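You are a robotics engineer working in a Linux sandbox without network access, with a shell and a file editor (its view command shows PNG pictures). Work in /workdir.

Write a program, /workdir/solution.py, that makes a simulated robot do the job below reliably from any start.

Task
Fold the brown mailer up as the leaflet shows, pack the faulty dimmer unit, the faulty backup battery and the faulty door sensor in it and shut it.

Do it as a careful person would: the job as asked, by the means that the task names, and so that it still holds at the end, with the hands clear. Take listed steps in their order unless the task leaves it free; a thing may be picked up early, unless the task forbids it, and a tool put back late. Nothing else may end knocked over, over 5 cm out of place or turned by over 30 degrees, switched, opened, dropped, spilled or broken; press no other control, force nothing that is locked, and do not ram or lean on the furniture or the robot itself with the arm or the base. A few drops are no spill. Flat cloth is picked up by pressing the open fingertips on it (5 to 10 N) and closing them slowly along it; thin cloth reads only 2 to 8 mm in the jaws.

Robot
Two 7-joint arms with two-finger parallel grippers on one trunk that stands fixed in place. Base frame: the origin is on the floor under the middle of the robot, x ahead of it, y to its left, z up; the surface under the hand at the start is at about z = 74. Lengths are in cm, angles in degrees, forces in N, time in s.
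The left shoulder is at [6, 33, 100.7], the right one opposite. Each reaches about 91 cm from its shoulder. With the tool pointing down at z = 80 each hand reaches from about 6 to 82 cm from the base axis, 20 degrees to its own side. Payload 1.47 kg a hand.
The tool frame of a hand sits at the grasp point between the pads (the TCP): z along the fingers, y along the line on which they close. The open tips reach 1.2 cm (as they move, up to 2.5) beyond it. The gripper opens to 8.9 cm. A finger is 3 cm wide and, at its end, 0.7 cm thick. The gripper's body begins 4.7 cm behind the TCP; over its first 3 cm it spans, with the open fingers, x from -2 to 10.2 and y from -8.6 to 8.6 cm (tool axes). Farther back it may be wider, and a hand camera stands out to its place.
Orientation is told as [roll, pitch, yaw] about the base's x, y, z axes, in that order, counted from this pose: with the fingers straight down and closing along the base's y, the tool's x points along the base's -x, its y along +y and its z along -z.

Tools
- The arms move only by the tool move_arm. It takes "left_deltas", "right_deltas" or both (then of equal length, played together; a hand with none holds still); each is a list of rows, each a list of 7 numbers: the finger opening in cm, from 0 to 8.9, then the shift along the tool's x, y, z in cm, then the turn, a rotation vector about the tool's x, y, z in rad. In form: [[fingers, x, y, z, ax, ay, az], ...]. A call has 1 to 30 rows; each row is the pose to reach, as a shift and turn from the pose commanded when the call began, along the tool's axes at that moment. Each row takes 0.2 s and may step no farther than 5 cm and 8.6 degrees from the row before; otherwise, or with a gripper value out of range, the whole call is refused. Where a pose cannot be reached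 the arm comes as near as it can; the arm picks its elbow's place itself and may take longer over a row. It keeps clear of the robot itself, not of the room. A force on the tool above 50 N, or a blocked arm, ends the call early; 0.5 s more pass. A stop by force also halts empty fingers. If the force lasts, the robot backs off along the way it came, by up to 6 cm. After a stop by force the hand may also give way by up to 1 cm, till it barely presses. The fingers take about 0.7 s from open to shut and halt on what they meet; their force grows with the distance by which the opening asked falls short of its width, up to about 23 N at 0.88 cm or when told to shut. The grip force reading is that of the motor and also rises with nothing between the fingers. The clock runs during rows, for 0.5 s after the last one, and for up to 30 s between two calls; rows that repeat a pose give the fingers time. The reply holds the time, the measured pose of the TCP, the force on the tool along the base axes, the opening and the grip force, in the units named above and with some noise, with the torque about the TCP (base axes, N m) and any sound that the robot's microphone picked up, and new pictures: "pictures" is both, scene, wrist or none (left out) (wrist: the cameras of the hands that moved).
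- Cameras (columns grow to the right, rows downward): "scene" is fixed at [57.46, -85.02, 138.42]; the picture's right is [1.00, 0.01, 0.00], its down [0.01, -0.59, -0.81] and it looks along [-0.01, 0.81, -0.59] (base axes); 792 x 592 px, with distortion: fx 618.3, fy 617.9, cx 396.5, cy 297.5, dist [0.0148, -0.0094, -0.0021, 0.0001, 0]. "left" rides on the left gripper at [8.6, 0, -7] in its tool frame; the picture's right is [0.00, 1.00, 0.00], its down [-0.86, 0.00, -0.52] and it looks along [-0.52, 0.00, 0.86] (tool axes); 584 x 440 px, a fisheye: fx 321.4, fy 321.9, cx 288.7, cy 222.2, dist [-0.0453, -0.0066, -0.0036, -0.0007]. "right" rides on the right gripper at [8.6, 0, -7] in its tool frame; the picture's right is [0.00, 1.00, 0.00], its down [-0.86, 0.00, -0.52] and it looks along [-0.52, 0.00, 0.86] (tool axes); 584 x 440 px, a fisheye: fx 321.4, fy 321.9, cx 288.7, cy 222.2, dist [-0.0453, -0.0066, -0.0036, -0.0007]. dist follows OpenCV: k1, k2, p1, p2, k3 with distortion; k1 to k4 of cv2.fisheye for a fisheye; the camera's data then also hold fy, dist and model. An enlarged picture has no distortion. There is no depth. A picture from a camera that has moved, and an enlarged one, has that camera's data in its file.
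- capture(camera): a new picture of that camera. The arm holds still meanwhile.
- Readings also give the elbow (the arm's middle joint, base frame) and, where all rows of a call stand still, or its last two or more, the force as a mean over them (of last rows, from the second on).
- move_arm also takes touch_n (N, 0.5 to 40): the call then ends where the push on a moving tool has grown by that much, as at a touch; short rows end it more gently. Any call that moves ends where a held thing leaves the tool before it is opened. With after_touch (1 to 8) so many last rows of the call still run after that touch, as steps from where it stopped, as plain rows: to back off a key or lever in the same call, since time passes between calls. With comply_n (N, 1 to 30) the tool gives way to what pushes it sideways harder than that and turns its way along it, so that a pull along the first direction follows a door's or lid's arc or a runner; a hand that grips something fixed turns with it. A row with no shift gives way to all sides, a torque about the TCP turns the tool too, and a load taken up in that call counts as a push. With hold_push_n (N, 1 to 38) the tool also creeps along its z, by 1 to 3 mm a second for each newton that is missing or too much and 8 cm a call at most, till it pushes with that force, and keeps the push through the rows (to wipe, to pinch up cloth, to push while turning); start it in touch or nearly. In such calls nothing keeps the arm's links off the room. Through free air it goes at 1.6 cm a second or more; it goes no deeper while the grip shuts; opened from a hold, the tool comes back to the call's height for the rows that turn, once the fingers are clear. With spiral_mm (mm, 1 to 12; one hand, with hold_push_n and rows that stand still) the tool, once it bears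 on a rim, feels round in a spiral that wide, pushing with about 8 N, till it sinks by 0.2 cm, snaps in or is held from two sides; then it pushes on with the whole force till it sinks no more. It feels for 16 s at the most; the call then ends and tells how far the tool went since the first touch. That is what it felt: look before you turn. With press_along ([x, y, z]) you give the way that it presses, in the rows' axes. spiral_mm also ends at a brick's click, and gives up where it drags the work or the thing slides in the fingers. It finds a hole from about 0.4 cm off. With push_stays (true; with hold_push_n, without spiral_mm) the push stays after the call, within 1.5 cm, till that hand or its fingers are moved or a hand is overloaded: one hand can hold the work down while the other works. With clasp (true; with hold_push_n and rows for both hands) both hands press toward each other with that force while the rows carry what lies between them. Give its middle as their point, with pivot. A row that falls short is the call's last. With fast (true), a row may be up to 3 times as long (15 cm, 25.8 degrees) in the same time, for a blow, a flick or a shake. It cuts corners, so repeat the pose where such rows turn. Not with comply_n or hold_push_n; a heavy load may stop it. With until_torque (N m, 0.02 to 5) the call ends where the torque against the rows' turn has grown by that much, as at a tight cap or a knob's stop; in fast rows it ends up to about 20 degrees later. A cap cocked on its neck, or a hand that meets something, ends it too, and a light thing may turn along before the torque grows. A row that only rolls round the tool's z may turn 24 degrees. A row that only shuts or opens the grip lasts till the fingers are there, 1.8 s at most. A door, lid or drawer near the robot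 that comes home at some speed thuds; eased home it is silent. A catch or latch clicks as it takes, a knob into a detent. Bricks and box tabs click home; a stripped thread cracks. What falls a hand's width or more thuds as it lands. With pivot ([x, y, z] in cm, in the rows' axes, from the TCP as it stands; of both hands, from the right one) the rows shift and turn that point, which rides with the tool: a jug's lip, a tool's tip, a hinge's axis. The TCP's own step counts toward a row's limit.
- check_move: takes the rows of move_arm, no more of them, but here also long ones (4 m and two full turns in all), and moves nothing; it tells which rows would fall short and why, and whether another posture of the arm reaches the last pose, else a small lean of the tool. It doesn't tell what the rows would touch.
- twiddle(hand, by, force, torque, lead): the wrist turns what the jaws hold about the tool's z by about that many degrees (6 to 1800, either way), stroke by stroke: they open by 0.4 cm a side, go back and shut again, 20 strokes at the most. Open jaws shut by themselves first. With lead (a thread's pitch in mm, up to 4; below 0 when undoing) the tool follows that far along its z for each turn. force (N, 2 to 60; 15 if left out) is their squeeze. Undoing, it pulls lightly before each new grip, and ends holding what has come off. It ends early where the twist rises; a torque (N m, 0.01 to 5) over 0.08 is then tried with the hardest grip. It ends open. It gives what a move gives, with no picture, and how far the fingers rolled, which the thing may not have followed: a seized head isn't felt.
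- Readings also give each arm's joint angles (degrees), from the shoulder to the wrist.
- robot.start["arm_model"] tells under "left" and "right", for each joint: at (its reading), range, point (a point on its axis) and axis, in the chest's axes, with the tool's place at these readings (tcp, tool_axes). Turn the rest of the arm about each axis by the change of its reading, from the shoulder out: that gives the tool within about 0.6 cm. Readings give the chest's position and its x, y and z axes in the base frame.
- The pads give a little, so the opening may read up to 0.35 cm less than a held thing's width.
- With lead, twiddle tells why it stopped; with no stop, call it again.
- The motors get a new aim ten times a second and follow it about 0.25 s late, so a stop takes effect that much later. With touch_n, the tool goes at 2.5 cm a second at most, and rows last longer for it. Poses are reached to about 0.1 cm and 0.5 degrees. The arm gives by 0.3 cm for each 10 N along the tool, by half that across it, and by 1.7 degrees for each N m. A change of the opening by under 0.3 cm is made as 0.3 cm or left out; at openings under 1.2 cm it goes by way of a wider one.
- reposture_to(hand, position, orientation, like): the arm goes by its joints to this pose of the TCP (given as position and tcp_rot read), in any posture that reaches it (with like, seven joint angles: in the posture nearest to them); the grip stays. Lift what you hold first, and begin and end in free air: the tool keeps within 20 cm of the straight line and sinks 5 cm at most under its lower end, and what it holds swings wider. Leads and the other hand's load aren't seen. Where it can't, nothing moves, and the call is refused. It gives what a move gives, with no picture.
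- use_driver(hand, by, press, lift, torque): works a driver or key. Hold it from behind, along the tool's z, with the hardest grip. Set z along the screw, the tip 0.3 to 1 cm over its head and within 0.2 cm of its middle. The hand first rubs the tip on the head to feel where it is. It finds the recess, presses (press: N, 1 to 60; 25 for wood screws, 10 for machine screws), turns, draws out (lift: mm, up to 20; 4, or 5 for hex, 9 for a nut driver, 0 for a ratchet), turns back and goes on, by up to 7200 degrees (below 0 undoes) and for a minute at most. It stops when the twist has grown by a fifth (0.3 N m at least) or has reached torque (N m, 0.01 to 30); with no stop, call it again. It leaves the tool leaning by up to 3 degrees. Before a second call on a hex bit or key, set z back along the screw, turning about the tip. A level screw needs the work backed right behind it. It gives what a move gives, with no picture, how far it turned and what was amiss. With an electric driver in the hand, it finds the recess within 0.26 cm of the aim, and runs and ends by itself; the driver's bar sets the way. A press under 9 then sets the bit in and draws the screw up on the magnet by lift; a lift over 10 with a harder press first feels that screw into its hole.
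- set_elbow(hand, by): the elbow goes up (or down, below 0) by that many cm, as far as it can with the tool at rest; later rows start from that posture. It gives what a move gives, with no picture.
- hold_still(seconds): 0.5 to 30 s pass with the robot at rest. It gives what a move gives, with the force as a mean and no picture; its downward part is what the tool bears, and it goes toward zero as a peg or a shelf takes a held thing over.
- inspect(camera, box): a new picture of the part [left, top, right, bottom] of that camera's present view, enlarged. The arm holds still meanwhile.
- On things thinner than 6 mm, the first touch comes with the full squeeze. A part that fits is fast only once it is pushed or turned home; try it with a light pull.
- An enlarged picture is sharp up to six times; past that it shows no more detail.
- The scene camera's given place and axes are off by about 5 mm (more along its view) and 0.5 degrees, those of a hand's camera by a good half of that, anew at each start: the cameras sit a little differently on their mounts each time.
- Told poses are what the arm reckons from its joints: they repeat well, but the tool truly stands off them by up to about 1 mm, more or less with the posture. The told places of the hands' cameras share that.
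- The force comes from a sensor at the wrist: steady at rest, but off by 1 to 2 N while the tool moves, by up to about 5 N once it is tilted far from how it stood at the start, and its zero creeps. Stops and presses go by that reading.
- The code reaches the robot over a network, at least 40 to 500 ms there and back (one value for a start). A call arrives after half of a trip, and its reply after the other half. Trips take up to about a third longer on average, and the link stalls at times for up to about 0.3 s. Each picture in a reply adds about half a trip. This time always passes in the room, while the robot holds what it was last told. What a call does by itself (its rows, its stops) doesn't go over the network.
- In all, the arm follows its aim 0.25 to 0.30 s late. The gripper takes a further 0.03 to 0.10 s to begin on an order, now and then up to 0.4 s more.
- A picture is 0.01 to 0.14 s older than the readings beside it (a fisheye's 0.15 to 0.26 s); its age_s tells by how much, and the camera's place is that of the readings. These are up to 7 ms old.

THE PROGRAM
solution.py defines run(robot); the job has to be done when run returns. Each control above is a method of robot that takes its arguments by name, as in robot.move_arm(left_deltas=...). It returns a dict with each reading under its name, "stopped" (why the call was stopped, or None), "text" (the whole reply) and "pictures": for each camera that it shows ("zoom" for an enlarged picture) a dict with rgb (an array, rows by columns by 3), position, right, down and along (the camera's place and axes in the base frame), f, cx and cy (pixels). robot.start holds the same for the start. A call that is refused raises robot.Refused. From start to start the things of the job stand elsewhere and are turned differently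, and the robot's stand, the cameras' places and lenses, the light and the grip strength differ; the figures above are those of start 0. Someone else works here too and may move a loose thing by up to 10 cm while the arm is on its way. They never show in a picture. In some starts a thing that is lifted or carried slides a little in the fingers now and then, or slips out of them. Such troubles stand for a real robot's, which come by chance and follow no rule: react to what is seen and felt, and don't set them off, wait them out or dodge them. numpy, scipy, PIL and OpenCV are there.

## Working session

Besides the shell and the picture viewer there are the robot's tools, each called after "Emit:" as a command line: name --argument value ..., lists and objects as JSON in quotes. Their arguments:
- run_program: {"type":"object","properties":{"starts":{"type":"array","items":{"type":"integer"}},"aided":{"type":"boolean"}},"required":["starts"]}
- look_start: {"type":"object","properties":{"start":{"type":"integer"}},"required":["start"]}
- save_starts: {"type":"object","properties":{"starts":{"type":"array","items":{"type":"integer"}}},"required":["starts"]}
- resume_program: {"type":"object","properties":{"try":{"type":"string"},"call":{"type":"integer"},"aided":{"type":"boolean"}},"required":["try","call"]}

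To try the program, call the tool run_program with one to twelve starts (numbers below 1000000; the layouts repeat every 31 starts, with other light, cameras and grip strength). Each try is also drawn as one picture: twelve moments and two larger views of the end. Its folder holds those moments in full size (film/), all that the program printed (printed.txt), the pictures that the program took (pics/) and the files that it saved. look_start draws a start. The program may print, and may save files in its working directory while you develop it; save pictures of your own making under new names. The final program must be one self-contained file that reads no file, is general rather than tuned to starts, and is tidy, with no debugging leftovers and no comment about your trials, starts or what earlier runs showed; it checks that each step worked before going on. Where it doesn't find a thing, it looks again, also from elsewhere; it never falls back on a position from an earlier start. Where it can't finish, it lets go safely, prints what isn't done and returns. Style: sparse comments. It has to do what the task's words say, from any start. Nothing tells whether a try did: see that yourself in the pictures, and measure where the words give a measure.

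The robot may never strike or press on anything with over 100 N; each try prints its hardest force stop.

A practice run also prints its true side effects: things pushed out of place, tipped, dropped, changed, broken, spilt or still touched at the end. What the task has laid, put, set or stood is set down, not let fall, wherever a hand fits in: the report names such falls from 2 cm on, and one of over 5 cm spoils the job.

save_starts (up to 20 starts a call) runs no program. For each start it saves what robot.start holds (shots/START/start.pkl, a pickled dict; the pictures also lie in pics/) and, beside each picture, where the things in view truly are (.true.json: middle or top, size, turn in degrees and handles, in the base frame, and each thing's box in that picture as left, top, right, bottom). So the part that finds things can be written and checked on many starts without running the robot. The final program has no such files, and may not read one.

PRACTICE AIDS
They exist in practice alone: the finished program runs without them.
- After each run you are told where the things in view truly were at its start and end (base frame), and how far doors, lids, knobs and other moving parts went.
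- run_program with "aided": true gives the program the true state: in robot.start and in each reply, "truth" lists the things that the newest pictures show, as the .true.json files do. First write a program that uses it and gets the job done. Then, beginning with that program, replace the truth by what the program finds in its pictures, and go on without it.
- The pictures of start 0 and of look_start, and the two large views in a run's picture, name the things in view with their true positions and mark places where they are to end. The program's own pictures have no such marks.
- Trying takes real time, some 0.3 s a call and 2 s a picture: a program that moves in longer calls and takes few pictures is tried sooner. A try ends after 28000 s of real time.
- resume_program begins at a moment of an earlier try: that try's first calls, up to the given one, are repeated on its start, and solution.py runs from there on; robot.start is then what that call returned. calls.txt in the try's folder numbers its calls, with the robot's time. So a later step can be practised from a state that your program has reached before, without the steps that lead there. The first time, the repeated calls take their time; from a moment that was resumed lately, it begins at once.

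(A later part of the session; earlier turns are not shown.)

Emit:
run_program --starts '[10,11,17,21,22,37,38,4]' --aided true

```text
start 10: the program ran to its end; ended at 782 s after 472 calls; force stops 0; side effects: returns driver was dropped, not set down; returns battery was dropped, not set down; returns sensor was dropped, not set down; faulty dimmer unit was let fall 7 cm into its place; faulty backup battery was let fall 9 cm into its place; faulty door sensor was let fall 8 cm into its place; picture: runs/057_start10/film.png
truly, at the start (base frame, cm): brown mailer middle [51.3, 2.5, 74.1], turned -71.0 degrees; faulty dimmer unit middle [68.7, 24.4, 74.9], turned -41.0 degrees; brown mailer inside top [51.7, 2.7, 74.3], turned -71.0 degrees; faulty backup battery middle [70.4, 38.9, 74.8], turned -57.0 degrees; faulty door sensor middle [57.5, -39.3, 74.8], turned 136.0 degrees; brown mailer right front ear middle [46.4, -10.7, 74.1], turned to -0.0 degrees (shut 90.0, open 0.0); brown mailer right outer wall middle [55.4, -9.3, 74.1], turned to -0.0 degrees (shut 90.0, open 0.0); brown mailer front wall middle [42.8, -0.4, 74.1], turned to -0.0 degrees (shut 90.0, open 0.0); brown mailer right wall top middle [56.7, -13.1, 74.1], turned to 0.0 degrees (shut 90.0, open 0.0); brown mailer left inner wall middle [44.7, 21.8, 74.1], turned to 0.0 degrees (shut 90.0, open 0.0); brown mailer left wall top middle [46.0, 18.1, 74.1], turned to 0.0 degrees (shut 90.0, open 0.0); brown mailer right inner wall middle [57.9, -16.8, 74.1], turned to 0.0 degrees (shut 90.0, open 0.0); brown mailer left outer wall middle [47.2, 14.4, 74.1], turned to -0.0 degrees (shut 90.0, open 0.0); brown mailer left front ear middle [39.3, 9.9, 74.1], turned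 to -0.0 degrees (shut 90.0, open 0.0); brown mailer right back ear middle [63.3, -4.9, 74.1], turned to 0.0 degrees (shut 90.0, open 0.0); brown mailer left back ear middle [56.2, 15.7, 74.1], turned to 0.0 degrees (shut 90.0, open 0.0)
truly, at the end (base frame, cm): brown mailer left wall top middle [52.9, -5.4, 81.5], turned to 80.9 degrees (shut 90.0, open 0.0); brown mailer right wall top middle [52.7, -22.4, 81.5], turned to 81.0 degrees (shut 90.0, open 0.0); brown mailer left lid wing middle [52.6, -6.4, 79.6], turned to 94.0 degrees (shut 90.0, open 0.0); brown mailer left outer wall middle [52.9, -5.0, 77.8], turned to 89.7 degrees (shut 90.0, open 0.0); brown mailer right lid wing middle [52.4, -21.4, 79.6], turned to 93.3 degrees (shut 90.0, open 0.0); brown mailer right outer wall middle [52.7, -22.7, 77.8], turned to 89.7 degrees (shut 90.0, open 0.0); brown mailer lid middle [52.8, -13.9, 82.3], turned to 79.8 degrees (shut 90.0, open 0.0); brown mailer tuck flap middle [47.7, -13.8, 79.8], turned to 98.5 degrees (shut 90.0, open 0.0); brown mailer front wall middle [47.3, -13.8, 77.8], turned to 89.2 degrees (shut 90.0, open 0.0); brown mailer back wall middle [58.1, -13.9, 77.8], turned to 91.0 degrees (shut 90.0, open 0.0)
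truly, parts that move: brown mailer right front ear turns from 90 (shut) to 0 (open) degrees: -0 at the start, -0 to 159.6 on the way, 89.5 at the end; brown mailer right outer wall turns from 90 (shut) to 0 (open) degrees: -0 at the start, -1.3 to 90.3 on the way, 89.7 at the end; brown mailer front wall turns from 90 (shut) to 0 (open) degrees: -0 at the start, -3.6 to 89.7 on the way, 89.2 at the end; brown mailer right wall top turns from 90 (shut) to 0 (open) degrees: 0 at the start, -0.1 to 98.1 on the way, 81 at the end; brown mailer left inner wall turns from 90 (shut) to 0 (open) degrees: 0 at the start, 0 to 110.5 on the way, 98.5 at the end; brown mailer left wall top turns from 90 (shut) to 0 (open) degrees: 0 at the start, -1.1 to 98.3 on the way, 80.9 at the end; brown mailer right inner wall turns from 90 (shut) to 0 (open) degrees: 0 at the start, -0.1 to 108.8 on the way, 98.3 at the end; brown mailer left outer wall turns from 90 (shut) to 0 (open) degrees: -0 at the start, -0.2 to 90.3 on the way, 89.7 at the end

start 11: the program ran to its end; ended at 1013 s after 559 calls; force stops 0; side effects: returns battery was dropped, not set down; returns sensor was dropped, not set down; faulty backup battery was let fall 9 cm into its place; faulty door sensor was let fall 9 cm into its place; picture: runs/057_start11/film.png
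truly, at the start (base frame, cm): brown mailer middle [58.0, -4.6, 74.1], turned -116.0 degrees; faulty dimmer unit middle [54.5, 37.5, 74.9], turned -101.0 degrees; brown mailer inside top [58.4, -4.8, 74.3], turned -116.0 degrees; faulty backup battery middle [66.4, 30.8, 74.8], turned -149.0 degrees; faulty door sensor middle [71.8, -36.4, 74.8], turned -78.0 degrees; brown mailer right front ear middle [45.3, -10.6, 74.1], turned to -0.0 degrees (shut 90.0, open 0.0); brown mailer right outer wall middle [52.6, -15.9, 74.1], turned to -0.0 degrees (shut 90.0, open 0.0); brown mailer right wall top middle [50.9, -19.5, 74.1], turned to 0.0 degrees (shut 90.0, open 0.0); brown mailer right inner wall middle [49.2, -23.0, 74.1], turned to 0.0 degrees (shut 90.0, open 0.0); brown mailer front wall middle [49.9, -0.7, 74.1], turned to -0.0 degrees (shut 90.0, open 0.0); brown mailer right back ear middle [61.3, -18.3, 74.1], turned to 0.0 degrees (shut 90.0, open 0.0); brown mailer left front ear middle [54.7, 9.0, 74.1], turned to -0.0 degrees (shut 90.0, open 0.0); brown mailer back wall middle [66.2, -8.6, 74.1], turned to -0.0 degrees (shut 90.0, open 0.0); brown mailer right lid wing middle [69.6, -21.8, 74.1], turned to 0.0 degrees (shut 90.0, open 0.0); brown mailer left inner wall middle [66.9, 13.8, 74.1], turned to 0.0 degrees (shut 90.0, open 0.0); brown mailer left wall top middle [65.2, 10.2, 74.1], turned to 0.0 degrees (shut 90.0, open 0.0)
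truly, at the end (base frame, cm): brown mailer left wall top middle [53.0, -5.5, 81.5], turned to 82.4 degrees (shut 90.0, open 0.0); brown mailer right wall top middle [52.8, -22.5, 81.5], turned to 83.2 degrees (shut 90.0, open 0.0); brown mailer left outer wall middle [53.0, -5.1, 77.8], turned to 89.7 degrees (shut 90.0, open 0.0); brown mailer right outer wall middle [52.8, -22.8, 77.8], turned to 89.7 degrees (shut 90.0, open 0.0); brown mailer left inner wall middle [53.0, -5.8, 77.9], turned to 97.0 degrees (shut 90.0, open 0.0); brown mailer right inner wall middle [52.8, -22.1, 77.9], turned to 96.2 degrees (shut 90.0, open 0.0); brown mailer lid middle [52.9, -14.0, 81.2], turned to 91.5 degrees (shut 90.0, open 0.0); brown mailer front wall middle [47.5, -13.9, 77.8], turned to 89.3 degrees (shut 90.0, open 0.0)
truly, parts that move: brown mailer right front ear turns from 90 (shut) to 0 (open) degrees: -0 at the start, -0 to 152.9 on the way, 89.5 at the end; brown mailer right outer wall turns from 90 (shut) to 0 (open) degrees: -0 at the start, -0.7 to 90.3 on the way, 89.7 at the end; brown mailer right wall top turns from 90 (shut) to 0 (open) degrees: 0 at the start, -0.2 to 98.2 on the way, 83.2 at the end; brown mailer right inner wall turns from 90 (shut) to 0 (open) degrees: 0 at the start, -0.3 to 109.4 on the way, 96.2 at the end; brown mailer front wall turns from 90 (shut) to 0 (open) degrees: -0 at the start, -4 to 89.9 on the way, 89.3 at the end; brown mailer right back ear turns from 90 (shut) to 0 (open) degrees: 0 at the start, -76.7 to 154.5 on the way, 89.5 at the end; brown mailer left front ear turns from 90 (shut) to 0 (open) degrees: -0 at the start, -0 to 163.4 on the way, 89.5 at the end; brown mailer back wall turns from 90 (shut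) to 0 (open) degrees: -0 at the start, -1 to 162 on the way, 91 at the end
Setback at pack dimmer: its check failed.

start 17: the program ran to its end; ended at 1190 s after 704 calls; force stops 0; side effects: returns battery was dropped, not set down; faulty backup battery was let fall 9 cm into its place; picture: runs/057_start17/film.png
truly, at the start (base frame, cm): brown mailer middle [62.3, 2.6, 74.1], turned 83.0 degrees; faulty dimmer unit middle [58.4, 48.6, 74.9], turned -16.0 degrees; brown mailer inside top [61.9, 2.6, 74.3], turned 83.0 degrees; faulty backup battery middle [52.5, 30.9, 74.8], turned 93.0 degrees; faulty door sensor middle [48.8, -18.0, 74.8], turned -108.0 degrees; brown mailer left back ear middle [52.1, -7.1, 74.1], turned to 0.0 degrees (shut 90.0, open 0.0); brown mailer left lid wing middle [43.2, -5.5, 74.1], turned to 0.0 degrees (shut 90.0, open 0.0); brown mailer left outer wall middle [60.7, -9.8, 74.1], turned to -0.0 degrees (shut 90.0, open 0.0); brown mailer left wall top middle [60.2, -13.8, 74.1], turned to 0.0 degrees (shut 90.0, open 0.0); brown mailer back wall middle [53.3, 3.7, 74.1], turned to -0.0 degrees (shut 90.0, open 0.0); brown mailer left inner wall middle [59.7, -17.7, 74.1], turned to 0.0 degrees (shut 90.0, open 0.0); brown mailer lid middle [44.5, 4.9, 74.1], turned to -0.0 degrees (shut 90.0, open 0.0); brown mailer tuck flap middle [36.1, 5.9, 74.1], turned to -0.0 degrees (shut 90.0, open 0.0); brown mailer left front ear middle [69.7, -9.4, 74.1], turned to -0.0 degrees (shut 90.0, open 0.0); brown mailer right back ear middle [54.9, 14.5, 74.1], turned to 0.0 degrees (shut 90.0, open 0.0); brown mailer front wall middle [71.2, 1.4, 74.1], turned to 0.0 degrees (shut 90.0, open 0.0)
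truly, at the end (base frame, cm): brown mailer middle [57.0, -20.9, 74.1], turned -28.0 degrees; faulty dimmer unit middle [55.9, -19.1, 76.9], turned -54.0 degrees; brown mailer inside top [57.2, -20.6, 74.3], turned -28.0 degrees; faulty backup battery middle [53.3, -18.7, 75.1], turned 60.0 degrees; faulty door sensor middle [60.1, -20.9, 75.1], turned -97.0 degrees; brown mailer tuck flap middle [57.4, -20.2, 94.1], turned to 28.4 degrees (shut 90.0, open 0.0); brown mailer front wall middle [54.4, -25.7, 77.8], turned to 89.6 degrees (shut 90.0, open 0.0); brown mailer right wall top middle [64.5, -25.0, 81.5], turned to 82.6 degrees (shut 90.0, open 0.0); brown mailer left lid wing middle [49.7, -12.5, 86.5], turned to 4.4 degrees (shut 90.0, open 0.0); brown mailer right lid wing middle [68.1, -22.3, 86.5], turned to 0.5 degrees (shut 90.0, open 0.0); brown mailer right inner wall middle [64.1, -24.8, 77.9], turned to 96.8 degrees (shut 90.0, open 0.0); brown mailer right outer wall middle [64.8, -25.2, 77.8], turned to 89.7 degrees (shut 90.0, open 0.0); brown mailer lid middle [59.0, -17.3, 86.6], turned to 11.5 degrees (shut 90.0, open 0.0); brown mailer left wall top middle [49.5, -16.9, 81.5], turned to 82.7 degrees (shut 90.0, open 0.0); brown mailer left inner wall middle [49.8, -17.1, 77.9], turned to 96.7 degrees (shut 90.0, open 0.0); brown mailer left outer wall middle [49.2, -16.7, 77.8], turned to 89.7 degrees (shut 90.0, open 0.0)
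truly, parts that move: brown mailer left back ear turns from 90 (shut) to 0 (open) degrees: 0 at the start, -76.9 to 154.4 on the way, 89.5 at the end; brown mailer left lid wing turns from 90 (shut) to 0 (open) degrees: 0 at the start, 0 to 7.6 on the way, 4.4 at the end; brown mailer left outer wall turns from 90 (shut) to 0 (open) degrees: -0 at the start, -0.3 to 90.3 on the way, 89.7 at the end; brown mailer left wall top turns from 90 (shut) to 0 (open) degrees: 0 at the start, -1 to 99.1 on the way, 82.7 at the end; brown mailer back wall turns from 90 (shut) to 0 (open) degrees: -0 at the start, -1 to 162.1 on the way, 91 at the end; brown mailer left inner wall turns from 90 (shut) to 0 (open) degrees: 0 at the start, 0 to 107.8 on the way, 96.7 at the end; brown mailer lid turns from 90 (shut) to 0 (open) degrees: -0 at the start, -0 to 30.6 on the way, 11.5 at the end; brown mailer tuck flap turns from 90 (shut) to 0 (open) degrees: -0 at the start, -0 to 43.6 on the way, 28.4 at the end
Setback at pack sensor: its check failed.
Setback at pack dimmer: its check failed.
PACK FAILED dimmer the dimmer could not be gripped
Setback at hold side left: its check failed.
Setback at hold side left: its check failed.
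Setback at hold side left: its check failed.
Setback at hold side left: its check failed.
Stopped: hold side left: its check failed. Not done: tuck right, wing right, wing left, shut right

start 21: the program ran to its end; ended at 1167 s after 700 calls; force stops 0; side effects: faulty dimmer unit was let fall 5 cm into its place; picture: runs/057_start21/film.png
truly, at the start (base frame, cm): brown mailer middle [68.6, -2.9, 74.1], turned 64.0 degrees; faulty dimmer unit middle [66.3, 20.1, 74.9], turned -74.0 degrees; brown mailer inside top [68.3, -2.8, 74.3], turned 64.0 degrees; faulty backup battery middle [56.0, 23.2, 74.8], turned -73.0 degrees; faulty door sensor middle [55.6, -34.8, 74.8], turned -118.0 degrees; brown mailer left lid wing middle [48.0, -4.4, 74.1], turned to 0.0 degrees (shut 90.0, open 0.0); brown mailer left back ear middle [55.8, -8.8, 74.1], turned to 0.0 degrees (shut 90.0, open 0.0); brown mailer tuck flap middle [44.9, 8.8, 74.1], turned to -0.0 degrees (shut 90.0, open 0.0); brown mailer left inner wall middle [59.6, -21.2, 74.1], turned to 0.0 degrees (shut 90.0, open 0.0); brown mailer right lid wing middle [57.2, 14.3, 74.1], turned to 0.0 degrees (shut 90.0, open 0.0); brown mailer left wall top middle [61.3, -17.7, 74.1], turned to 0.0 degrees (shut 90.0, open 0.0); brown mailer lid middle [52.5, 5.0, 74.1], turned to -0.0 degrees (shut 90.0, open 0.0); brown mailer left outer wall middle [63.1, -14.1, 74.1], turned to -0.0 degrees (shut 90.0, open 0.0); brown mailer back wall middle [60.5, 1.1, 74.1], turned to -0.0 degrees (shut 90.0, open 0.0); brown mailer right back ear middle [65.4, 10.8, 74.1], turned to 0.0 degrees (shut 90.0, open 0.0); brown mailer left front ear middle [71.8, -16.6, 74.1], turned to -0.0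 degrees (shut 90.0, open 0.0)
truly, at the end (base frame, cm): brown mailer middle [55.8, -15.9, 74.1], turned -98.0 degrees; faulty dimmer unit middle [56.5, -10.7, 78.4], turned -172.0 degrees; brown mailer inside top [56.2, -16.0, 74.3], turned -98.0 degrees; faulty backup battery middle [55.9, -15.8, 75.1], turned -7.0 degrees; faulty door sensor middle [55.8, -16.1, 76.8], turned 173.0 degrees; brown mailer right lid wing middle [60.0, -27.0, 86.6], turned to 0.3 degrees (shut 90.0, open 0.0); brown mailer left lid wing middle [62.8, -6.3, 86.6], turned to 0.3 degrees (shut 90.0, open 0.0); brown mailer right wall top middle [54.6, -24.4, 81.5], turned to 82.7 degrees (shut 90.0, open 0.0); brown mailer left wall top middle [56.9, -7.5, 81.5], turned to 81.9 degrees (shut 90.0, open 0.0); brown mailer right outer wall middle [54.6, -24.7, 77.8], turned to 89.7 degrees (shut 90.0, open 0.0); brown mailer left outer wall middle [56.9, -7.1, 77.8], turned to 89.7 degrees (shut 90.0, open 0.0); brown mailer right inner wall middle [54.7, -24.0, 77.9], turned to 96.7 degrees (shut 90.0, open 0.0); brown mailer left inner wall middle [56.8, -7.8, 78.0], turned to 97.5 degrees (shut 90.0, open 0.0); brown mailer left back ear middle [59.9, -7.9, 77.7], turned to 89.5 degrees (shut 90.0, open 0.0); brown mailer tuck flap middle [61.6, -16.7, 95.2], turned to 0.0 degrees (shut 90.0, open 0.0); brown mailer lid middle [61.4, -16.7, 86.7], turned to 0.2 degrees (shut 90.0, open 0.0)
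truly, parts that move: brown mailer left lid wing turns from 90 (shut) to 0 (open) degrees: 0 at the start, 0 to 0.4 on the way, 0.3 at the end; brown mailer left back ear turns from 90 (shut) to 0 (open) degrees: 0 at the start, -76.9 to 151.8 on the way, 89.5 at the end; brown mailer tuck flap turns from 90 (shut) to 0 (open) degrees: -0 at the start, -0 to -0 on the way, 0 at the end; brown mailer left inner wall turns from 90 (shut) to 0 (open) degrees: 0 at the start, 0 to 110.6 on the way, 97.5 at the end; brown mailer right lid wing turns from 90 (shut) to 0 (open) degrees: 0 at the start, 0 to 11.5 on the way, 0.3 at the end; brown mailer left wall top turns from 90 (shut) to 0 (open) degrees: 0 at the start, -1 to 98.4 on the way, 81.9 at the end; brown mailer lid turns from 90 (shut) to 0 (open) degrees: -0 at the start, -0 to 4.7 on the way, 0.2 at the end; brown mailer left outer wall turns from 90 (shut) to 0 (open) degrees: -0 at the start, -0.3 to 90.3 on the way, 89.7 at the end
Setback at pack battery: its check failed.
Setback at pack sensor: its check failed.
Setback at pack dimmer: its check failed.
PACK FAILED dimmer the dimmer was not found
Setback at hold side left: its check failed.
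Setback at hold side left: its check failed.
Setback at hold side left: its check failed.
Setback at hold side left: its check failed.
Stopped: hold side left: its check failed. Not done: tuck right, wing right, wing left, shut right

start 22: the program ran to its end; ended at 974 s after 581 calls; force stops 0; side effects: returns driver was dropped, not set down; returns sensor was dropped, not set down; faulty dimmer unit was let fall 5 cm into its place; faulty door sensor was let fall 9 cm into its place; picture: runs/057_start22/film.png
truly, at the start (base frame, cm): brown mailer middle [58.4, -7.6, 74.1], turned -110.0 degrees; faulty dimmer unit middle [50.2, 17.5, 74.9], turned -164.0 degrees; brown mailer inside top [58.7, -7.7, 74.3], turned -110.0 degrees; faulty backup battery middle [54.2, 32.0, 74.8], turned -120.0 degrees; faulty door sensor middle [66.2, -36.8, 74.8], turned -38.0 degrees; brown mailer right front ear middle [46.3, -14.8, 74.1], turned to -0.0 degrees (shut 90.0, open 0.0); brown mailer right outer wall middle [54.1, -19.3, 74.1], turned to -0.0 degrees (shut 90.0, open 0.0); brown mailer right wall top middle [52.7, -23.1, 74.1], turned to 0.0 degrees (shut 90.0, open 0.0); brown mailer front wall middle [49.9, -4.5, 74.1], turned to -0.0 degrees (shut 90.0, open 0.0); brown mailer right inner wall middle [51.4, -26.7, 74.1], turned to 0.0 degrees (shut 90.0, open 0.0); brown mailer right back ear middle [63.0, -20.8, 74.1], turned to 0.0 degrees (shut 90.0, open 0.0); brown mailer left front ear middle [53.7, 5.7, 74.1], turned to -0.0 degrees (shut 90.0, open 0.0); brown mailer back wall middle [66.9, -10.7, 74.1], turned to -0.0 degrees (shut 90.0, open 0.0); brown mailer left outer wall middle [62.6, 4.2, 74.1], turned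 to -0.0 degrees (shut 90.0, open 0.0); brown mailer left inner wall middle [65.3, 11.6, 74.1], turned to 0.0 degrees (shut 90.0, open 0.0); brown mailer right lid wing middle [71.6, -23.5, 74.1], turned to 0.0 degrees (shut 90.0, open 0.0)
truly, at the end (base frame, cm): brown mailer left wall top middle [52.3, -5.2, 81.5], turned to 82.6 degrees (shut 90.0, open 0.0); brown mailer right wall top middle [52.7, -22.3, 81.5], turned to 81.9 degrees (shut 90.0, open 0.0); brown mailer left lid wing middle [52.1, -6.1, 79.6], turned to 91.4 degrees (shut 90.0, open 0.0); brown mailer left outer wall middle [52.3, -4.9, 77.8], turned to 89.7 degrees (shut 90.0, open 0.0); brown mailer right lid wing middle [52.4, -21.3, 79.6], turned to 93.2 degrees (shut 90.0, open 0.0); brown mailer right outer wall middle [52.7, -22.6, 77.8], turned to 89.7 degrees (shut 90.0, open 0.0); brown mailer left inner wall middle [52.3, -5.6, 77.9], turned to 96.8 degrees (shut 90.0, open 0.0); brown mailer lid middle [52.6, -13.7, 82.3], turned to 79.7 degrees (shut 90.0, open 0.0); brown mailer tuck flap middle [47.4, -13.8, 79.8], turned to 98.7 degrees (shut 90.0, open 0.0); brown mailer back wall middle [57.8, -13.6, 77.8], turned to 91.0 degrees (shut 90.0, open 0.0); brown mailer front wall middle [47.1, -13.9, 77.8], turned to 89.4 degrees (shut 90.0, open 0.0)
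truly, parts that move: brown mailer right front ear turns from 90 (shut) to 0 (open) degrees: -0 at the start, -0 to 168.2 on the way, 89.5 at the end; brown mailer right outer wall turns from 90 (shut) to 0 (open) degrees: -0 at the start, -1.6 to 90.3 on the way, 89.7 at the end; brown mailer right wall top turns from 90 (shut) to 0 (open) degrees: 0 at the start, -0.2 to 98.4 on the way, 81.9 at the end; brown mailer front wall turns from 90 (shut) to 0 (open) degrees: -0 at the start, -3.9 to 90 on the way, 89.4 at the end; brown mailer right inner wall turns from 90 (shut) to 0 (open) degrees: 0 at the start, -0.2 to 110 on the way, 97.4 at the end; brown mailer right back ear turns from 90 (shut) to 0 (open) degrees: 0 at the start, -76.1 to 154.7 on the way, 89.5 at the end; brown mailer left front ear turns from 90 (shut) to 0 (open) degrees: -0 at the start, -0 to 160.6 on the way, 89.5 at the end; brown mailer back wall turns from 90 (shut) to 0 (open) degrees: -0 at the start, -1 to 161.9 on the way, 91 at the end
An item has slipped out of the fingers.
Setback at pack battery: its check failed.

start 37: the program ran to its end; ended at 1389 s after 854 calls; force stops 0; side effects: returns driver was dropped, not set down; returns battery was dropped, not set down; returns sensor was dropped, not set down; faulty dimmer unit was let fall 7 cm into its place; faulty backup battery was let fall 9 cm into its place; faulty door sensor was let fall 8 cm into its place; picture: runs/057_start37/film.png
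truly, at the start (base frame, cm): brown mailer middle [58.3, -11.1, 74.1], turned -113.0 degrees; faulty dimmer unit middle [57.2, 30.1, 74.9], turned 152.0 degrees; brown mailer inside top [58.7, -11.3, 74.3], turned -113.0 degrees; faulty backup battery middle [67.7, 19.1, 74.8], turned 98.0 degrees; faulty door sensor middle [54.2, -42.9, 74.8], turned 46.0 degrees; brown mailer right front ear middle [45.8, -17.6, 74.1], turned to -0.0 degrees (shut 90.0, open 0.0); brown mailer right outer wall middle [53.4, -22.6, 74.1], turned to -0.0 degrees (shut 90.0, open 0.0); brown mailer right wall top middle [51.8, -26.3, 74.1], turned to 0.0 degrees (shut 90.0, open 0.0); brown mailer right inner wall middle [50.3, -29.9, 74.1], turned to 0.0 degrees (shut 90.0, open 0.0); brown mailer front wall middle [50.0, -7.6, 74.1], turned to 0.0 degrees (shut 90.0, open 0.0); brown mailer right back ear middle [62.2, -24.6, 74.1], turned to 0.0 degrees (shut 90.0, open 0.0); brown mailer back wall middle [66.7, -14.7, 74.1], turned to -0.0 degrees (shut 90.0, open 0.0); brown mailer right lid wing middle [70.6, -27.7, 74.1], turned to 0.0 degrees (shut 90.0, open 0.0); brown mailer left front ear middle [54.5, 2.4, 74.1], turned to -0.0 degrees (shut 90.0, open 0.0); brown mailer left outer wall middle [63.3, 0.4, 74.1], turned to -0.0 degrees (shut 90.0, open 0.0); brown mailer lid middle [74.8, -18.2, 74.1], turned to -0.0 degrees (shut 90.0, open 0.0)
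truly, at the end (base frame, cm): faulty door sensor middle [52.5, -26.5, 74.8], turned -177.0 degrees; brown mailer left wall top middle [52.8, -5.4, 81.5], turned to 82.9 degrees (shut 90.0, open 0.0); brown mailer right wall top middle [52.7, -22.4, 81.5], turned to 81.7 degrees (shut 90.0, open 0.0); brown mailer left outer wall middle [52.8, -5.0, 77.8], turned to 89.7 degrees (shut 90.0, open 0.0); brown mailer left lid wing middle [52.5, -6.4, 79.4], turned to 93.8 degrees (shut 90.0, open 0.0); brown mailer right outer wall middle [52.7, -22.7, 77.8], turned to 89.7 degrees (shut 90.0, open 0.0); brown mailer right lid wing middle [52.5, -21.4, 79.4], turned to 93.9 degrees (shut 90.0, open 0.0); brown mailer lid middle [52.8, -13.9, 82.1], turned to 81.4 degrees (shut 90.0, open 0.0); brown mailer tuck flap middle [47.6, -13.9, 79.5], turned to 97.3 degrees (shut 90.0, open 0.0); brown mailer front wall middle [47.3, -13.9, 77.8], turned to 89.3 degrees (shut 90.0, open 0.0)
truly, parts that move: brown mailer right front ear turns from 90 (shut) to 0 (open) degrees: -0 at the start, -0 to 165.2 on the way, 89.5 at the end; brown mailer right outer wall turns from 90 (shut) to 0 (open) degrees: -0 at the start, -2.2 to 90.3 on the way, 89.7 at the end; brown mailer right wall top turns from 90 (shut) to 0 (open) degrees: 0 at the start, 0 to 98.2 on the way, 81.7 at the end; brown mailer right inner wall turns from 90 (shut) to 0 (open) degrees: 0 at the start, 0 to 109.9 on the way, 97.7 at the end; brown mailer front wall turns from 90 (shut) to 0 (open) degrees: 0 at the start, -3.4 to 89.9 on the way, 89.3 at the end; brown mailer right back ear turns from 90 (shut) to 0 (open) degrees: 0 at the start, -74 to 156.2 on the way, 89.5 at the end; brown mailer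 back wall turns from 90 (shut) to 0 (open) degrees: -0 at the start, -0.8 to 161.3 on the way, 91 at the end; brown mailer right lid wing turns from 90 (shut) to 0 (open) degrees: 0 at the start, 0 to 161.6 on the way, 93.9 at the end
Setback at hold front right: its check failed.
Setback at pack sensor: its check failed.
PACK FAILED sensor the sensor was not found

start 38: the program ran to its end; ended at 1391 s after 848 calls; force stops 0; side effects: none; picture: runs/057_start38/film.png
truly, at the start (base frame, cm): brown mailer middle [69.8, 0.1, 74.1], turned 61.0 degrees; faulty dimmer unit middle [63.0, 37.4, 74.9], turned 4.0 degrees; brown mailer inside top [69.4, 0.3, 74.3], turned 61.0 degrees; faulty backup battery middle [70.8, 26.1, 74.8], turned -73.0 degrees; faulty door sensor middle [59.9, -30.4, 74.8], turned 107.0 degrees; brown mailer left lid wing middle [49.1, -0.4, 74.1], turned to 0.0 degrees (shut 90.0, open 0.0); brown mailer left inner wall middle [59.9, -17.8, 74.1], turned to 0.0 degrees (shut 90.0, open 0.0); brown mailer left back ear middle [56.7, -5.2, 74.1], turned to 0.0 degrees (shut 90.0, open 0.0); brown mailer left wall top middle [61.8, -14.4, 74.1], turned to 0.0 degrees (shut 90.0, open 0.0); brown mailer left outer wall middle [63.7, -10.9, 74.1], turned to -0.0 degrees (shut 90.0, open 0.0); brown mailer lid middle [54.0, 8.7, 74.1], turned to -0.0 degrees (shut 90.0, open 0.0); brown mailer back wall middle [61.8, 4.4, 74.1], turned to -0.0 degrees (shut 90.0, open 0.0); brown mailer tuck flap middle [46.5, 12.8, 74.1], turned to -0.0 degrees (shut 90.0, open 0.0); brown mailer left front ear middle [72.3, -13.7, 74.1], turned to -0.0 degrees (shut 90.0, open 0.0)
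truly, at the end (base frame, cm): faulty backup battery middle [59.0, 27.4, 74.8], turned 0.0 degrees; brown mailer left wall top middle [59.0, -5.3, 81.5], turned to 82.9 degrees (shut 90.0, open 0.0); brown mailer right wall top middle [59.1, -22.4, 81.5], turned to 83.2 degrees (shut 90.0, open 0.0); brown mailer left outer wall middle [59.0, -5.0, 77.8], turned to 89.7 degrees (shut 90.0, open 0.0); brown mailer right outer wall middle [59.1, -22.7, 77.8], turned to 89.7 degrees (shut 90.0, open 0.0); brown mailer left inner wall middle [59.0, -5.7, 77.9], turned to 96.5 degrees (shut 90.0, open 0.0); brown mailer right inner wall middle [59.1, -22.0, 77.9], turned to 96.2 degrees (shut 90.0, open 0.0); brown mailer lid middle [59.1, -13.9, 81.2], turned to 91.5 degrees (shut 90.0, open 0.0); brown mailer front wall middle [53.6, -13.9, 77.8], turned to 89.3 degrees (shut 90.0, open 0.0)
truly, parts that move: brown mailer left lid wing turns from 90 (shut) to 0 (open) degrees: 0 at the start, 0 to 163.6 on the way, 95.1 at the end; brown mailer left inner wall turns from 90 (shut) to 0 (open) degrees: 0 at the start, 0 to 108.3 on the way, 96.5 at the end; brown mailer left back ear turns from 90 (shut) to 0 (open) degrees: 0 at the start, -75.8 to 150.7 on the way, 89.5 at the end; brown mailer left wall top turns from 90 (shut) to 0 (open) degrees: 0 at the start, -1 to 98.7 on the way, 82.9 at the end; brown mailer left outer wall turns from 90 (shut) to 0 (open) degrees: -0 at the start, -0.7 to 90.3 on the way, 89.7 at the end; brown mailer lid turns from 90 (shut) to 0 (open) degrees: -0 at the start, -0.3 to 91.5 on the way, 91.5 at the end; brown mailer back wall turns from 90 (shut) to 0 (open) degrees: -0 at the start, -1.1 to 161.8 on the way, 91 at the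 end; brown mailer tuck flap turns from 90 (shut) to 0 (open) degrees: -0 at the start, -0.2 to 115 on the way, 88.2 at the end
An item has slipped out of the fingers.
Setback at pack battery: its check failed.
Setback at pack battery: its check failed.
An item has slipped out of the fingers.
Setback at pack battery: its check failed.
An item has slipped out of the fingers.
Setback at pack battery: its check failed.
PACK FAILED battery pack battery: its check failed
Setback at pack sensor: its check failed.
Setback at pack dimmer: its check failed.

start 4: the program ran to its end; ended at 875 s after 557 calls; force stops 0; side effects: returns driver was dropped, not set down; returns battery was dropped, not set down; returns sensor was dropped, not set down; faulty dimmer unit was let fall 8 cm into its place; faulty backup battery was let fall 9 cm into its place; faulty door sensor was let fall 7 cm into its place; picture: runs/057_start4/film.png
truly, at the start (base frame, cm): brown mailer middle [65.3, -5.0, 74.1], turned 71.0 degrees; faulty dimmer unit middle [55.4, 14.8, 74.9], turned -61.0 degrees; brown mailer inside top [64.9, -4.9, 74.3], turned 71.0 degrees; faulty backup battery middle [55.8, 34.1, 74.8], turned -20.0 degrees; faulty door sensor middle [52.9, -39.4, 74.8], turned -21.0 degrees; brown mailer left lid wing middle [45.0, -9.0, 74.1], turned to 0.0 degrees (shut 90.0, open 0.0); brown mailer left back ear middle [53.3, -12.4, 74.1], turned to 0.0 degrees (shut 90.0, open 0.0); brown mailer left wall top middle [59.9, -20.6, 74.1], turned to 0.0 degrees (shut 90.0, open 0.0); brown mailer left inner wall middle [58.6, -24.3, 74.1], turned to 0.0 degrees (shut 90.0, open 0.0); brown mailer lid middle [48.4, 0.9, 74.1], turned to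 -0.0 degrees (shut 90.0, open 0.0); brown mailer left outer wall middle [61.2, -16.8, 74.1], turned to -0.0 degrees (shut 90.0, open 0.0); brown mailer back wall middle [56.8, -2.0, 74.1], turned to -0.0 degrees (shut 90.0, open 0.0); brown mailer right lid wing middle [51.8, 10.7, 74.1], turned to 0.0 degrees (shut 90.0, open 0.0); brown mailer tuck flap middle [40.3, 3.7, 74.1], turned to -0.0 degrees (shut 90.0, open 0.0); brown mailer right back ear middle [60.5, 8.2, 74.1], turned to 0.0 degrees (shut 90.0, open 0.0); brown mailer left front ear middle [70.2, -18.2, 74.1], turned to -0.0 degrees (shut 90.0, open 0.0)
truly, at the end (base frame, cm): brown mailer middle [54.0, 0.1, 74.1], turned -90.0 degrees; faulty dimmer unit middle [49.2, 13.1, 74.9], turned -149.0 degrees; faulty backup battery middle [52.9, 4.5, 75.1], turned 178.0 degrees; brown mailer left lid wing middle [59.4, 10.5, 86.6], turned to 0.2 degrees (shut 90.0, open 0.0); brown mailer tuck flap middle [56.9, 0.1, 93.8], turned to 56.0 degrees (shut 90.0, open 0.0); brown mailer left wall top middle [53.9, 8.6, 81.5], turned to 81.3 degrees (shut 90.0, open 0.0); brown mailer lid middle [59.5, 0.1, 86.7], turned to -0.1 degrees (shut 90.0, open 0.0); brown mailer left outer wall middle [53.9, 8.9, 77.8], turned to 89.7 degrees (shut 90.0, open 0.0); brown mailer left inner wall middle [53.9, 8.2, 78.0], turned to 98.1 degrees (shut 90.0, open 0.0); brown mailer left front ear middle [50.9, 8.5, 77.7], turned to 89.5 degrees (shut 90.0, open 0.0); brown mailer left back ear middle [57.0, 8.6, 77.7], turned to 89.5 degrees (shut 90.0, open 0.0); brown mailer front wall middle [48.6, 0.0, 77.8], turned to 89.6 degrees (shut 90.0, open 0.0); brown mailer back wall middle [59.4, 0.1, 77.8], turned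 to 89.4 degrees (shut 90.0, open 0.0); brown mailer right wall top middle [54.0, -8.5, 81.5], turned to 81.2 degrees (shut 90.0, open 0.0); brown mailer right lid wing middle [59.6, -10.3, 86.6], turned to 0.2 degrees (shut 90.0, open 0.0); brown mailer right inner wall middle [54.0, -8.1, 78.0], turned to 98.2 degrees (shut 90.0, open 0.0)
truly, parts that move: brown mailer left lid wing turns from 90 (shut) to 0 (open) degrees: 0 at the start, 0 to 0.2 on the way, 0.2 at the end; brown mailer left back ear turns from 90 (shut) to 0 (open) degrees: 0 at the start, -76.7 to 151.6 on the way, 89.5 at the end; brown mailer left wall top turns from 90 (shut) to 0 (open) degrees: 0 at the start, -1 to 99 on the way, 81.3 at the end; brown mailer left inner wall turns from 90 (shut) to 0 (open) degrees: 0 at the start, 0 to 110.3 on the way, 98.1 at the end; brown mailer lid turns from 90 (shut) to 0 (open) degrees: -0 at the start, -0.1 to 4.8 on the way, -0.1 at the end; brown mailer left outer wall turns from 90 (shut) to 0 (open) degrees: -0 at the start, -0.4 to 90.3 on the way, 89.7 at the end; brown mailer back wall turns from 90 (shut) to 0 (open) degrees: -0 at the start, -1 to 162.1 on the way, 89.4 at the end; brown mailer right lid wing turns from 90 (shut) to 0 (open) degrees: 0 at the start, 0 to 11.5 on the way, 0.2 at the end
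An item has slipped out of the fingers.
Setback at pack battery: its check failed.
Setback at pack dimmer: its check failed.
PACK FAILED dimmer the dimmer was not found
Setback at wing right: the right hand cannot reach its place.
The right hand could not be taken clear: the right hand cannot reach its place
Stopped: the right hand cannot reach its place. Not done: wing right, wing left, shut right
```

```bash
cd /workdir; for n in 10 11 17 21 22 37 38 4; do echo "== $n"; d=runs/057_start$n; head -1 $d/log.txt | cut -c1-120; sed -n '/DONE side_wall right/,$p' $d/log.txt | grep -E "DROPPED|area|inside|FAILED|^   T (battery|sensor|dimmer)|^   (battery|sensor|dimmer)\[|left the tool| set " | sed -E "s/'//g; s/np.float64//g" | cut -c1-150; done | head -190
```

```text
== 10
DROPS {'battery': [7.227042415365065], 'sensor': [8.195375608860928], 'dimmer': [7.337006733286792]}
   battery[302] 49.2,43.0,-90 err 0.0,0.1,-0.4 1.00 1
   DROPPED battery [52.9  7.1 86.4] {x: 52.5, y: 4.4, z: 75.1, yaw: 174.0, tilt: 180}
   area battery 20.70
   inside True None
   T battery {x: 52.5, y: 4.4, z: 75.1, yaw: 174.0, tilt: 180}
   sensor[329] 49.1,-43.0,90 err 0.0,-0.1,-0.1 0.83 1
   DROPPED sensor [52.6 -8.2 86.5] {x: 52.4, y: -4.1, z: 75.1, yaw: 179.0, tilt: 180}
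   area sensor 11.88
   inside True None
   T sensor {x: 52.4, y: -4.1, z: 75.1, yaw: 179.0, tilt: 180}
   dimmer[356] 59.1,43.0,-90 err -0.0,0.2,-0.2 1.00 1
   DROPPED dimmer [53.1  7.2 86.8] {x: 54.0, y: 0.8, z: 76.6, yaw: -146.0, tilt: 18}
   area dimmer 36.63
   inside True None
   T dimmer {x: 54.0, y: 0.8, z: 76.6, yaw: -146.0, tilt: 18}
== 11
DROPS {'battery': [7.093101809792508], 'sensor': [7.96210620172072], 'dimmer': [9.12747650096831]}
   battery[304] 59.2,43.0,-90 err -0.0,0.0,-0.1 1.00 1
   DROPPED battery [53.   7.2 86.4] {x: 53.1, y: 4.4, z: 75.1, yaw: 178.0, tilt: 180}
   area battery 22.77
   inside True None
   T battery {x: 53.1, y: 4.4, z: 75.1, yaw: 178.0, tilt: 180}
   sensor[331] 49.5,-42.9,-91 err 0.2,-0.0,-0.5 0.90 1
   DROPPED sensor [52.9 -7.9 86.4] {x: 52.8, y: -3.8, z: 75.1, yaw: -5.0, tilt: 180}
   area sensor 13.32
   inside True None
   T sensor {x: 52.8, y: -3.8, z: 75.1, yaw: -5.0, tilt: 180}
   dimmer[358] 49.1,43.0,-90 err -0.0,0.0,0.3 1.00 1
   DROPPED dimmer [53.2  9.  86.8] {x: 54.4, y: 10.7, z: 79.0, yaw: -89.0, tilt: 68}
   area dimmer 0.00
   inside False None
   T dimmer {x: 54.4, y: 10.7, z: 79.0, yaw: -89.0, tilt: 68}
   dimmer[406] 54.5,10.3,-89 err 0.1,0.0,-0.4 1.00 2
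   dimmer[411] 54.4,10.3,-89 err -0.0,0.0,-0.1 1.00 1
   dimmer[420] 49.2,43.1,-90 err -0.0,0.0,0.1 1.00 2
   dimmer[444] 49.2,43.1,-90 err -0.0,-0.0,0.3 1.00 1
[454] set -1.52 t=804 | L w4.00 STOP  row 14 (l
   area dimmer 32.31
   inside True 2.08
   T dimmer {x: 54.4, y: 0.3, z: 76.9, yaw: -129.0, tilt: 1}
== 17
DROPS {'battery': [6.795062859576487], 'sensor': [10.293291465109217], 'dimmer': [8.25509836854084]}
   battery[310] 48.9,43.1,90 err -0.1,0.1,-0.2 1.00 1
   DROPPED battery [53.3  6.3 86.4] {x: 53.5, y: 3.9, z: 75.1, yaw: 5.0, tilt: 180}
   area battery 22.50
   inside True None
   T battery {x: 53.5, y: 3.9, z: 75.1, yaw: 5.0, tilt: 180}
   sensor[337] 48.9,-43.0,-90 err -0.1,0.0,-0.2 0.98 1
   DROPPED sensor [ 53.2 -10.6  86.5] {x: 55.1, y: -16.9, z: 74.8, yaw: 24.0, tilt: 0}
   area sensor 0.54
   inside False None
   T sensor {x: 55.1, y: -16.9, z: 74.8, yaw: 24.0, tilt: 0}
   sensor[359] 55.0,-16.9,24 err -0.1,0.0,0.0 0.98 1
   sensor[385] 55.0,-16.9,24 err -0.1,-0.0,0.1 1.00 1
   sensor[390] 55.0,-16.9,24 err -0.1,-0.0,-0.2 0.93 1
   sensor[395] 50.3,-15.2,24 err -0.1,-0.0,-0.4 1.00 1
   sensor[399] 50.3,-15.2,24 err -0.1,0.0,-0.4 0.93 1
   sensor[408] 48.8,-42.9,90 err -0.0,-0.0,-0.4 1.00 1
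   sensor[432] 48.8,-43.0,90 err -0.0,-0.1,-0.4 1.00 1
[442] set -0.04 t=786 | R w4.20 STOP  row 15 (r
   area sensor 19.35
   inside True 1.96
   T sensor {x: 54.1, y: -0.4, z: 75.1, yaw: -176.0, tilt: 0}
   dimmer[458] 58.4,48.6,-16 err -0.0,-0.0,-0.2 1.00 1
   DROPPED dimmer [52.8  8.  86.8] {x: 53.3, y: 8.1, z: 82.6, yaw: -127.0, tilt: 5}
   area dimmer 2.97
   inside False None
   T dimmer {x: 53.3, y: 8.1, z: 82.6, yaw: -127.0, tilt: 5}
   dimmer[534] 54.7,-4.8,-127 err 1.5,3.1,0.8 tilt5 0.65 1
   dimmer[550] 46.9,4.8,-97 err 0.3,1.1,0.1 0.83 1
   dimmer[564] 51.5,0.0,-45 err 0.3,1.0,-0.4 tilt1 1.00 1
   dimmer[578] 51.7,-8.1,-35 err 0.3,0.9,-0.0 tilt1 1.00 1
   dimmer[592] 53.2,-4.7,-15 err 0.3,1.0,-0.8 tilt1 1.00 1
   dimmer[606] 53.6,-3.5,-8 err 0.4,1.0,-0.9 tilt1 1.00 1
   dimmer[620] 53.6,-1.8,3 err 0.4,1.0,-0.9 tilt1 1.00 1
   dimmer[634] 53.4,1.1,13 err 0.3,1.1,-0.9 tilt1 1.00 1
   dimmer[648] 55.9,-7.1,5 err 0.5,0.9,-0.8 tilt1 1.00 1
PACK FAILED the dimmer could not be gripped
FAILED hold side left: its check failed
== 21
DROPS {'battery': [9.387555406574382], 'sensor': [10.49097142017393], 'dimmer': [7.095290028740315]}
   battery[326] 49.2,43.0,-90 err 0.1,-0.1,-0.1 1.00 1
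   DROPPED battery [52.8  9.4 86.4] {x: 53.2, y: 11.8, z: 74.8, yaw: 176.0, tilt: 180}
   area battery 0.00
   inside False None
   T battery {x: 53.2, y: 11.8, z: 74.8, yaw: 176.0, tilt: 180}
   battery[348] 53.2,11.5,-3 err -0.0,-0.3,-179.4 tilt180 0.75 1
   battery[374] 53.2,11.7,-3 err 0.0,-0.1,-179.2 tilt180 1.00 2
   battery[379] 53.3,11.7,176 err 0.1,-0.1,0.1 tilt180 1.00 1
   battery[388] 49.1,43.1,90 err 0.1,-0.1,-0.4 tilt180 1.00 1
   battery[412] 49.1,43.1,90 err 0.1,-0.1,-0.3 tilt180 1.00 1
[422] set -0.02 t=722 | L w4.60 STOP  row 18 (l
   area battery 29.70
   inside True 0.28
   T battery {x: 54.4, y: 0.3, z: 75.1, yaw: 0.0, tilt: 180}
   sensor[438] 49.1,-42.9,-90 err 0.1,0.1,-0.5 0.86 1
   DROPPED sensor [ 52.8 -10.5  86.4] {x: 53.4, y: -21.5, z: 74.8, yaw: 1.0, tilt: 0}
   area sensor 0.45
   inside False None
   T sensor {x: 53.4, y: -21.5, z: 74.8, yaw: 1.0, tilt: 0}
   sensor[460] 53.3,-21.6,1 err -0.1,-0.1,-0.2 1.00 2
   sensor[486] 53.3,-21.5,0 err -0.1,-0.0,-0.6 1.00 2
   sensor[491] 53.4,-21.5,0 err 0.0,-0.0,-0.6 0.93 1
   sensor[500] 49.2,-42.9,90 err 0.0,0.1,-0.5 0.95 2
   sensor[524] 49.3,-42.9,89 err 0.1,0.1,-0.7 0.83 1
[534] set -0.07 t=897 | R w4.20 STOP  row 14 (r
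   area sensor 24.39
   inside True 1.93
   T sensor {x: 54.3, y: -0.3, z: 76.8, yaw: -180.0, tilt: 0}
   dimmer[550] 59.2,42.9,-90 err 0.1,-0.2,-0.0 1.00 1
   DROPPED dimmer [52.8  6.8 86.8] {x: 54.6, y: 6.0, z: 79.3, yaw: -154.0, tilt: 65}
   area dimmer 14.40
   inside False None
   T dimmer {x: 54.6, y: 6.0, z: 79.3, yaw: -154.0, tilt: 65}
PACK FAILED the dimmer was not found
FAILED hold side left: its check failed
== 22
DROPS {'battery': [11.827538863025001], 'sensor': [6.364052638332749], 'dimmer': [6.393374675330132]}
   battery[315] 49.2,42.9,-90 err -0.0,-0.2,-0.2 1.00 1
   DROPPED battery [52.7 11.1 86.4] {x: 53.2, y: 11.3, z: 74.8, yaw: 176.0, tilt: 0}
   area battery 0.00
   inside False None
   T battery {x: 53.2, y: 11.3, z: 74.8, yaw: 176.0, tilt: 0}
   battery[337] 53.1,11.2,176 err -0.1,-0.1,0.1 0.76 1
   battery[363] 53.2,11.3,176 err -0.0,-0.0,-0.3 1.00 2
   battery[368] 53.1,11.1,176 err -0.1,-0.2,0.0 1.00 1
   battery[377] 49.0,43.3,90 err -0.0,-0.1,0.4 1.00 2
   battery[401] 48.9,43.3,90 err -0.1,-0.1,0.4 1.00 1
[411] set 0.02 t=685 | L w4.59 STOP  row 18 (l
   area battery 20.79
   inside True 0.32
   T battery {x: 54.4, y: 0.2, z: 75.1, yaw: 0.0, tilt: 0}
   sensor[427] 49.1,-43.0,-90 err -0.0,-0.2,0.1 0.95 1
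   sensor[433] 44.8,-49.9,-91 err -0.0,-0.2,-0.5 0.86 1
   sensor[437] 44.8,-49.9,-90 err -0.0,-0.2,-0.4 0.98 1
   DROPPED sensor [52.6 -6.1 86.4] {x: 52.9, y: -4.2, z: 75.1, yaw: 0.0, tilt: 180}
   area sensor 20.25
   inside True None
   T sensor {x: 52.9, y: -4.2, z: 75.1, yaw: 0.0, tilt: 180}
   dimmer[464] 59.0,43.0,90 err -0.1,-0.2,0.3 1.00 1
   DROPPED dimmer [52.8  6.3 86.8] {x: 53.7, y: 6.0, z: 79.4, yaw: 39.0, tilt: 61}
   area dimmer 21.78
   inside True None
   T dimmer {x: 53.7, y: 6.0, z: 79.4, yaw: 39.0, tilt: 61}
     # 568 move_arm stopped in row 5 (right hand): the held thing left the tool; the commanded pose is now the measured one
== 37
DROPS {'battery': [7.575221135866432], 'sensor': [9.892110060826017], 'dimmer': [7.091306475337582]}
   battery[298] 59.0,43.0,91 err -0.2,-0.1,0.6 1.00 1
   DROPPED battery [52.6  6.9 86.4] {x: 52.7, y: 3.8, z: 75.1, yaw: 0.0, tilt: 180}
   area battery 20.25
   inside True None
   T battery {x: 52.7, y: 3.8, z: 75.1, yaw: 0.0, tilt: 180}
   sensor[325] 54.2,-43.1,46 err 0.0,-0.2,0.1 0.98 1
   DROPPED sensor [ 52.6 -10.5  86.4] {x: 52.6, y: -12.9, z: 76.1, yaw: -154.0, tilt: 90}
   area sensor 0.54
   inside False None
   T sensor {x: 52.6, y: -12.9, z: 76.1, yaw: -154.0, tilt: 90}
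   sensor[401] 52.0,-12.2,35 err -0.6,0.7,-170.7 tilt90 0.63 1
   sensor[437] 52.0,-12.2,35 err -0.6,0.7,-170.8 tilt90 0.67 1
   sensor[472] 52.0,-12.2,35 err -0.6,0.7,-170.7 tilt90 0.63 1
   sensor[507] 52.0,-12.2,35 err -0.6,0.7,-170.6 tilt90 0.67 1
   sensor[542] 52.0,-12.2,-145 err -0.6,0.7,9.5 tilt90 0.67 1
   sensor[577] 52.0,-12.2,35 err -0.6,0.7,-170.5 tilt90 0.70 1
   sensor[612] 52.0,-12.2,35 err -0.6,0.7,-170.6 tilt90 0.63 1
   sensor[647] 52.0,-12.2,35 err -0.6,0.7,-170.8 tilt90 0.67 1
PACK FAILED the sensor was not found
   dimmer[715] 49.0,42.9,90 err -0.1,-0.1,-0.0 1.00 1
   dimmer[738] 48.9,42.9,90 err -0.2,-0.1,0.0 1.00 1
   DROPPED dimmer [53.   6.6 86.8] {x: 54.2, y: -0.9, z: 76.3, yaw: 38.0, tilt: 14}
   area dimmer 31.32
   inside True None
   T dimmer {x: 54.2, y: -0.9, z: 76.3, yaw: 38.0, tilt: 14}
== 38
DROPS {'battery': [10.42809917821173], 'sensor': [9.709441984561938], 'dimmer': [11.36725072152737]}
   battery[360] 69.0,42.9,-90 err -0.1,-0.0,0.2 1.00 1
     # 364 move_arm stopped in row 4 (left hand): the held thing left the tool; the commanded pose is now the measured one
   area battery 0.00
   inside False None
   T battery {x: 68.3, y: 42.0, z: 74.8, yaw: -89.0, tilt: 0}
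   battery[378] 68.4,42.0,-89 err 0.1,0.0,0.1 0.82 1
   battery[387] 68.3,42.0,-89 err -0.0,-0.0,-0.4 1.00 1
   DROPPED battery [58.8  9.6 86.5] {x: 62.7, y: 16.7, z: 74.8, yaw: 177.0, tilt: 180}
   area battery 0.00
   inside False None
   T battery {x: 62.7, y: 16.7, z: 74.8, yaw: 177.0, tilt: 180}
   battery[409] 62.8,16.6,-2 err 0.1,-0.1,-179.0 tilt180 1.00 1
   battery[435] 62.7,16.7,-1 err 0.0,-0.0,-178.4 tilt180 0.97 2
   battery[440] 62.7,16.5,-3 err -0.0,-0.2,180.0 tilt180 1.00 1
```

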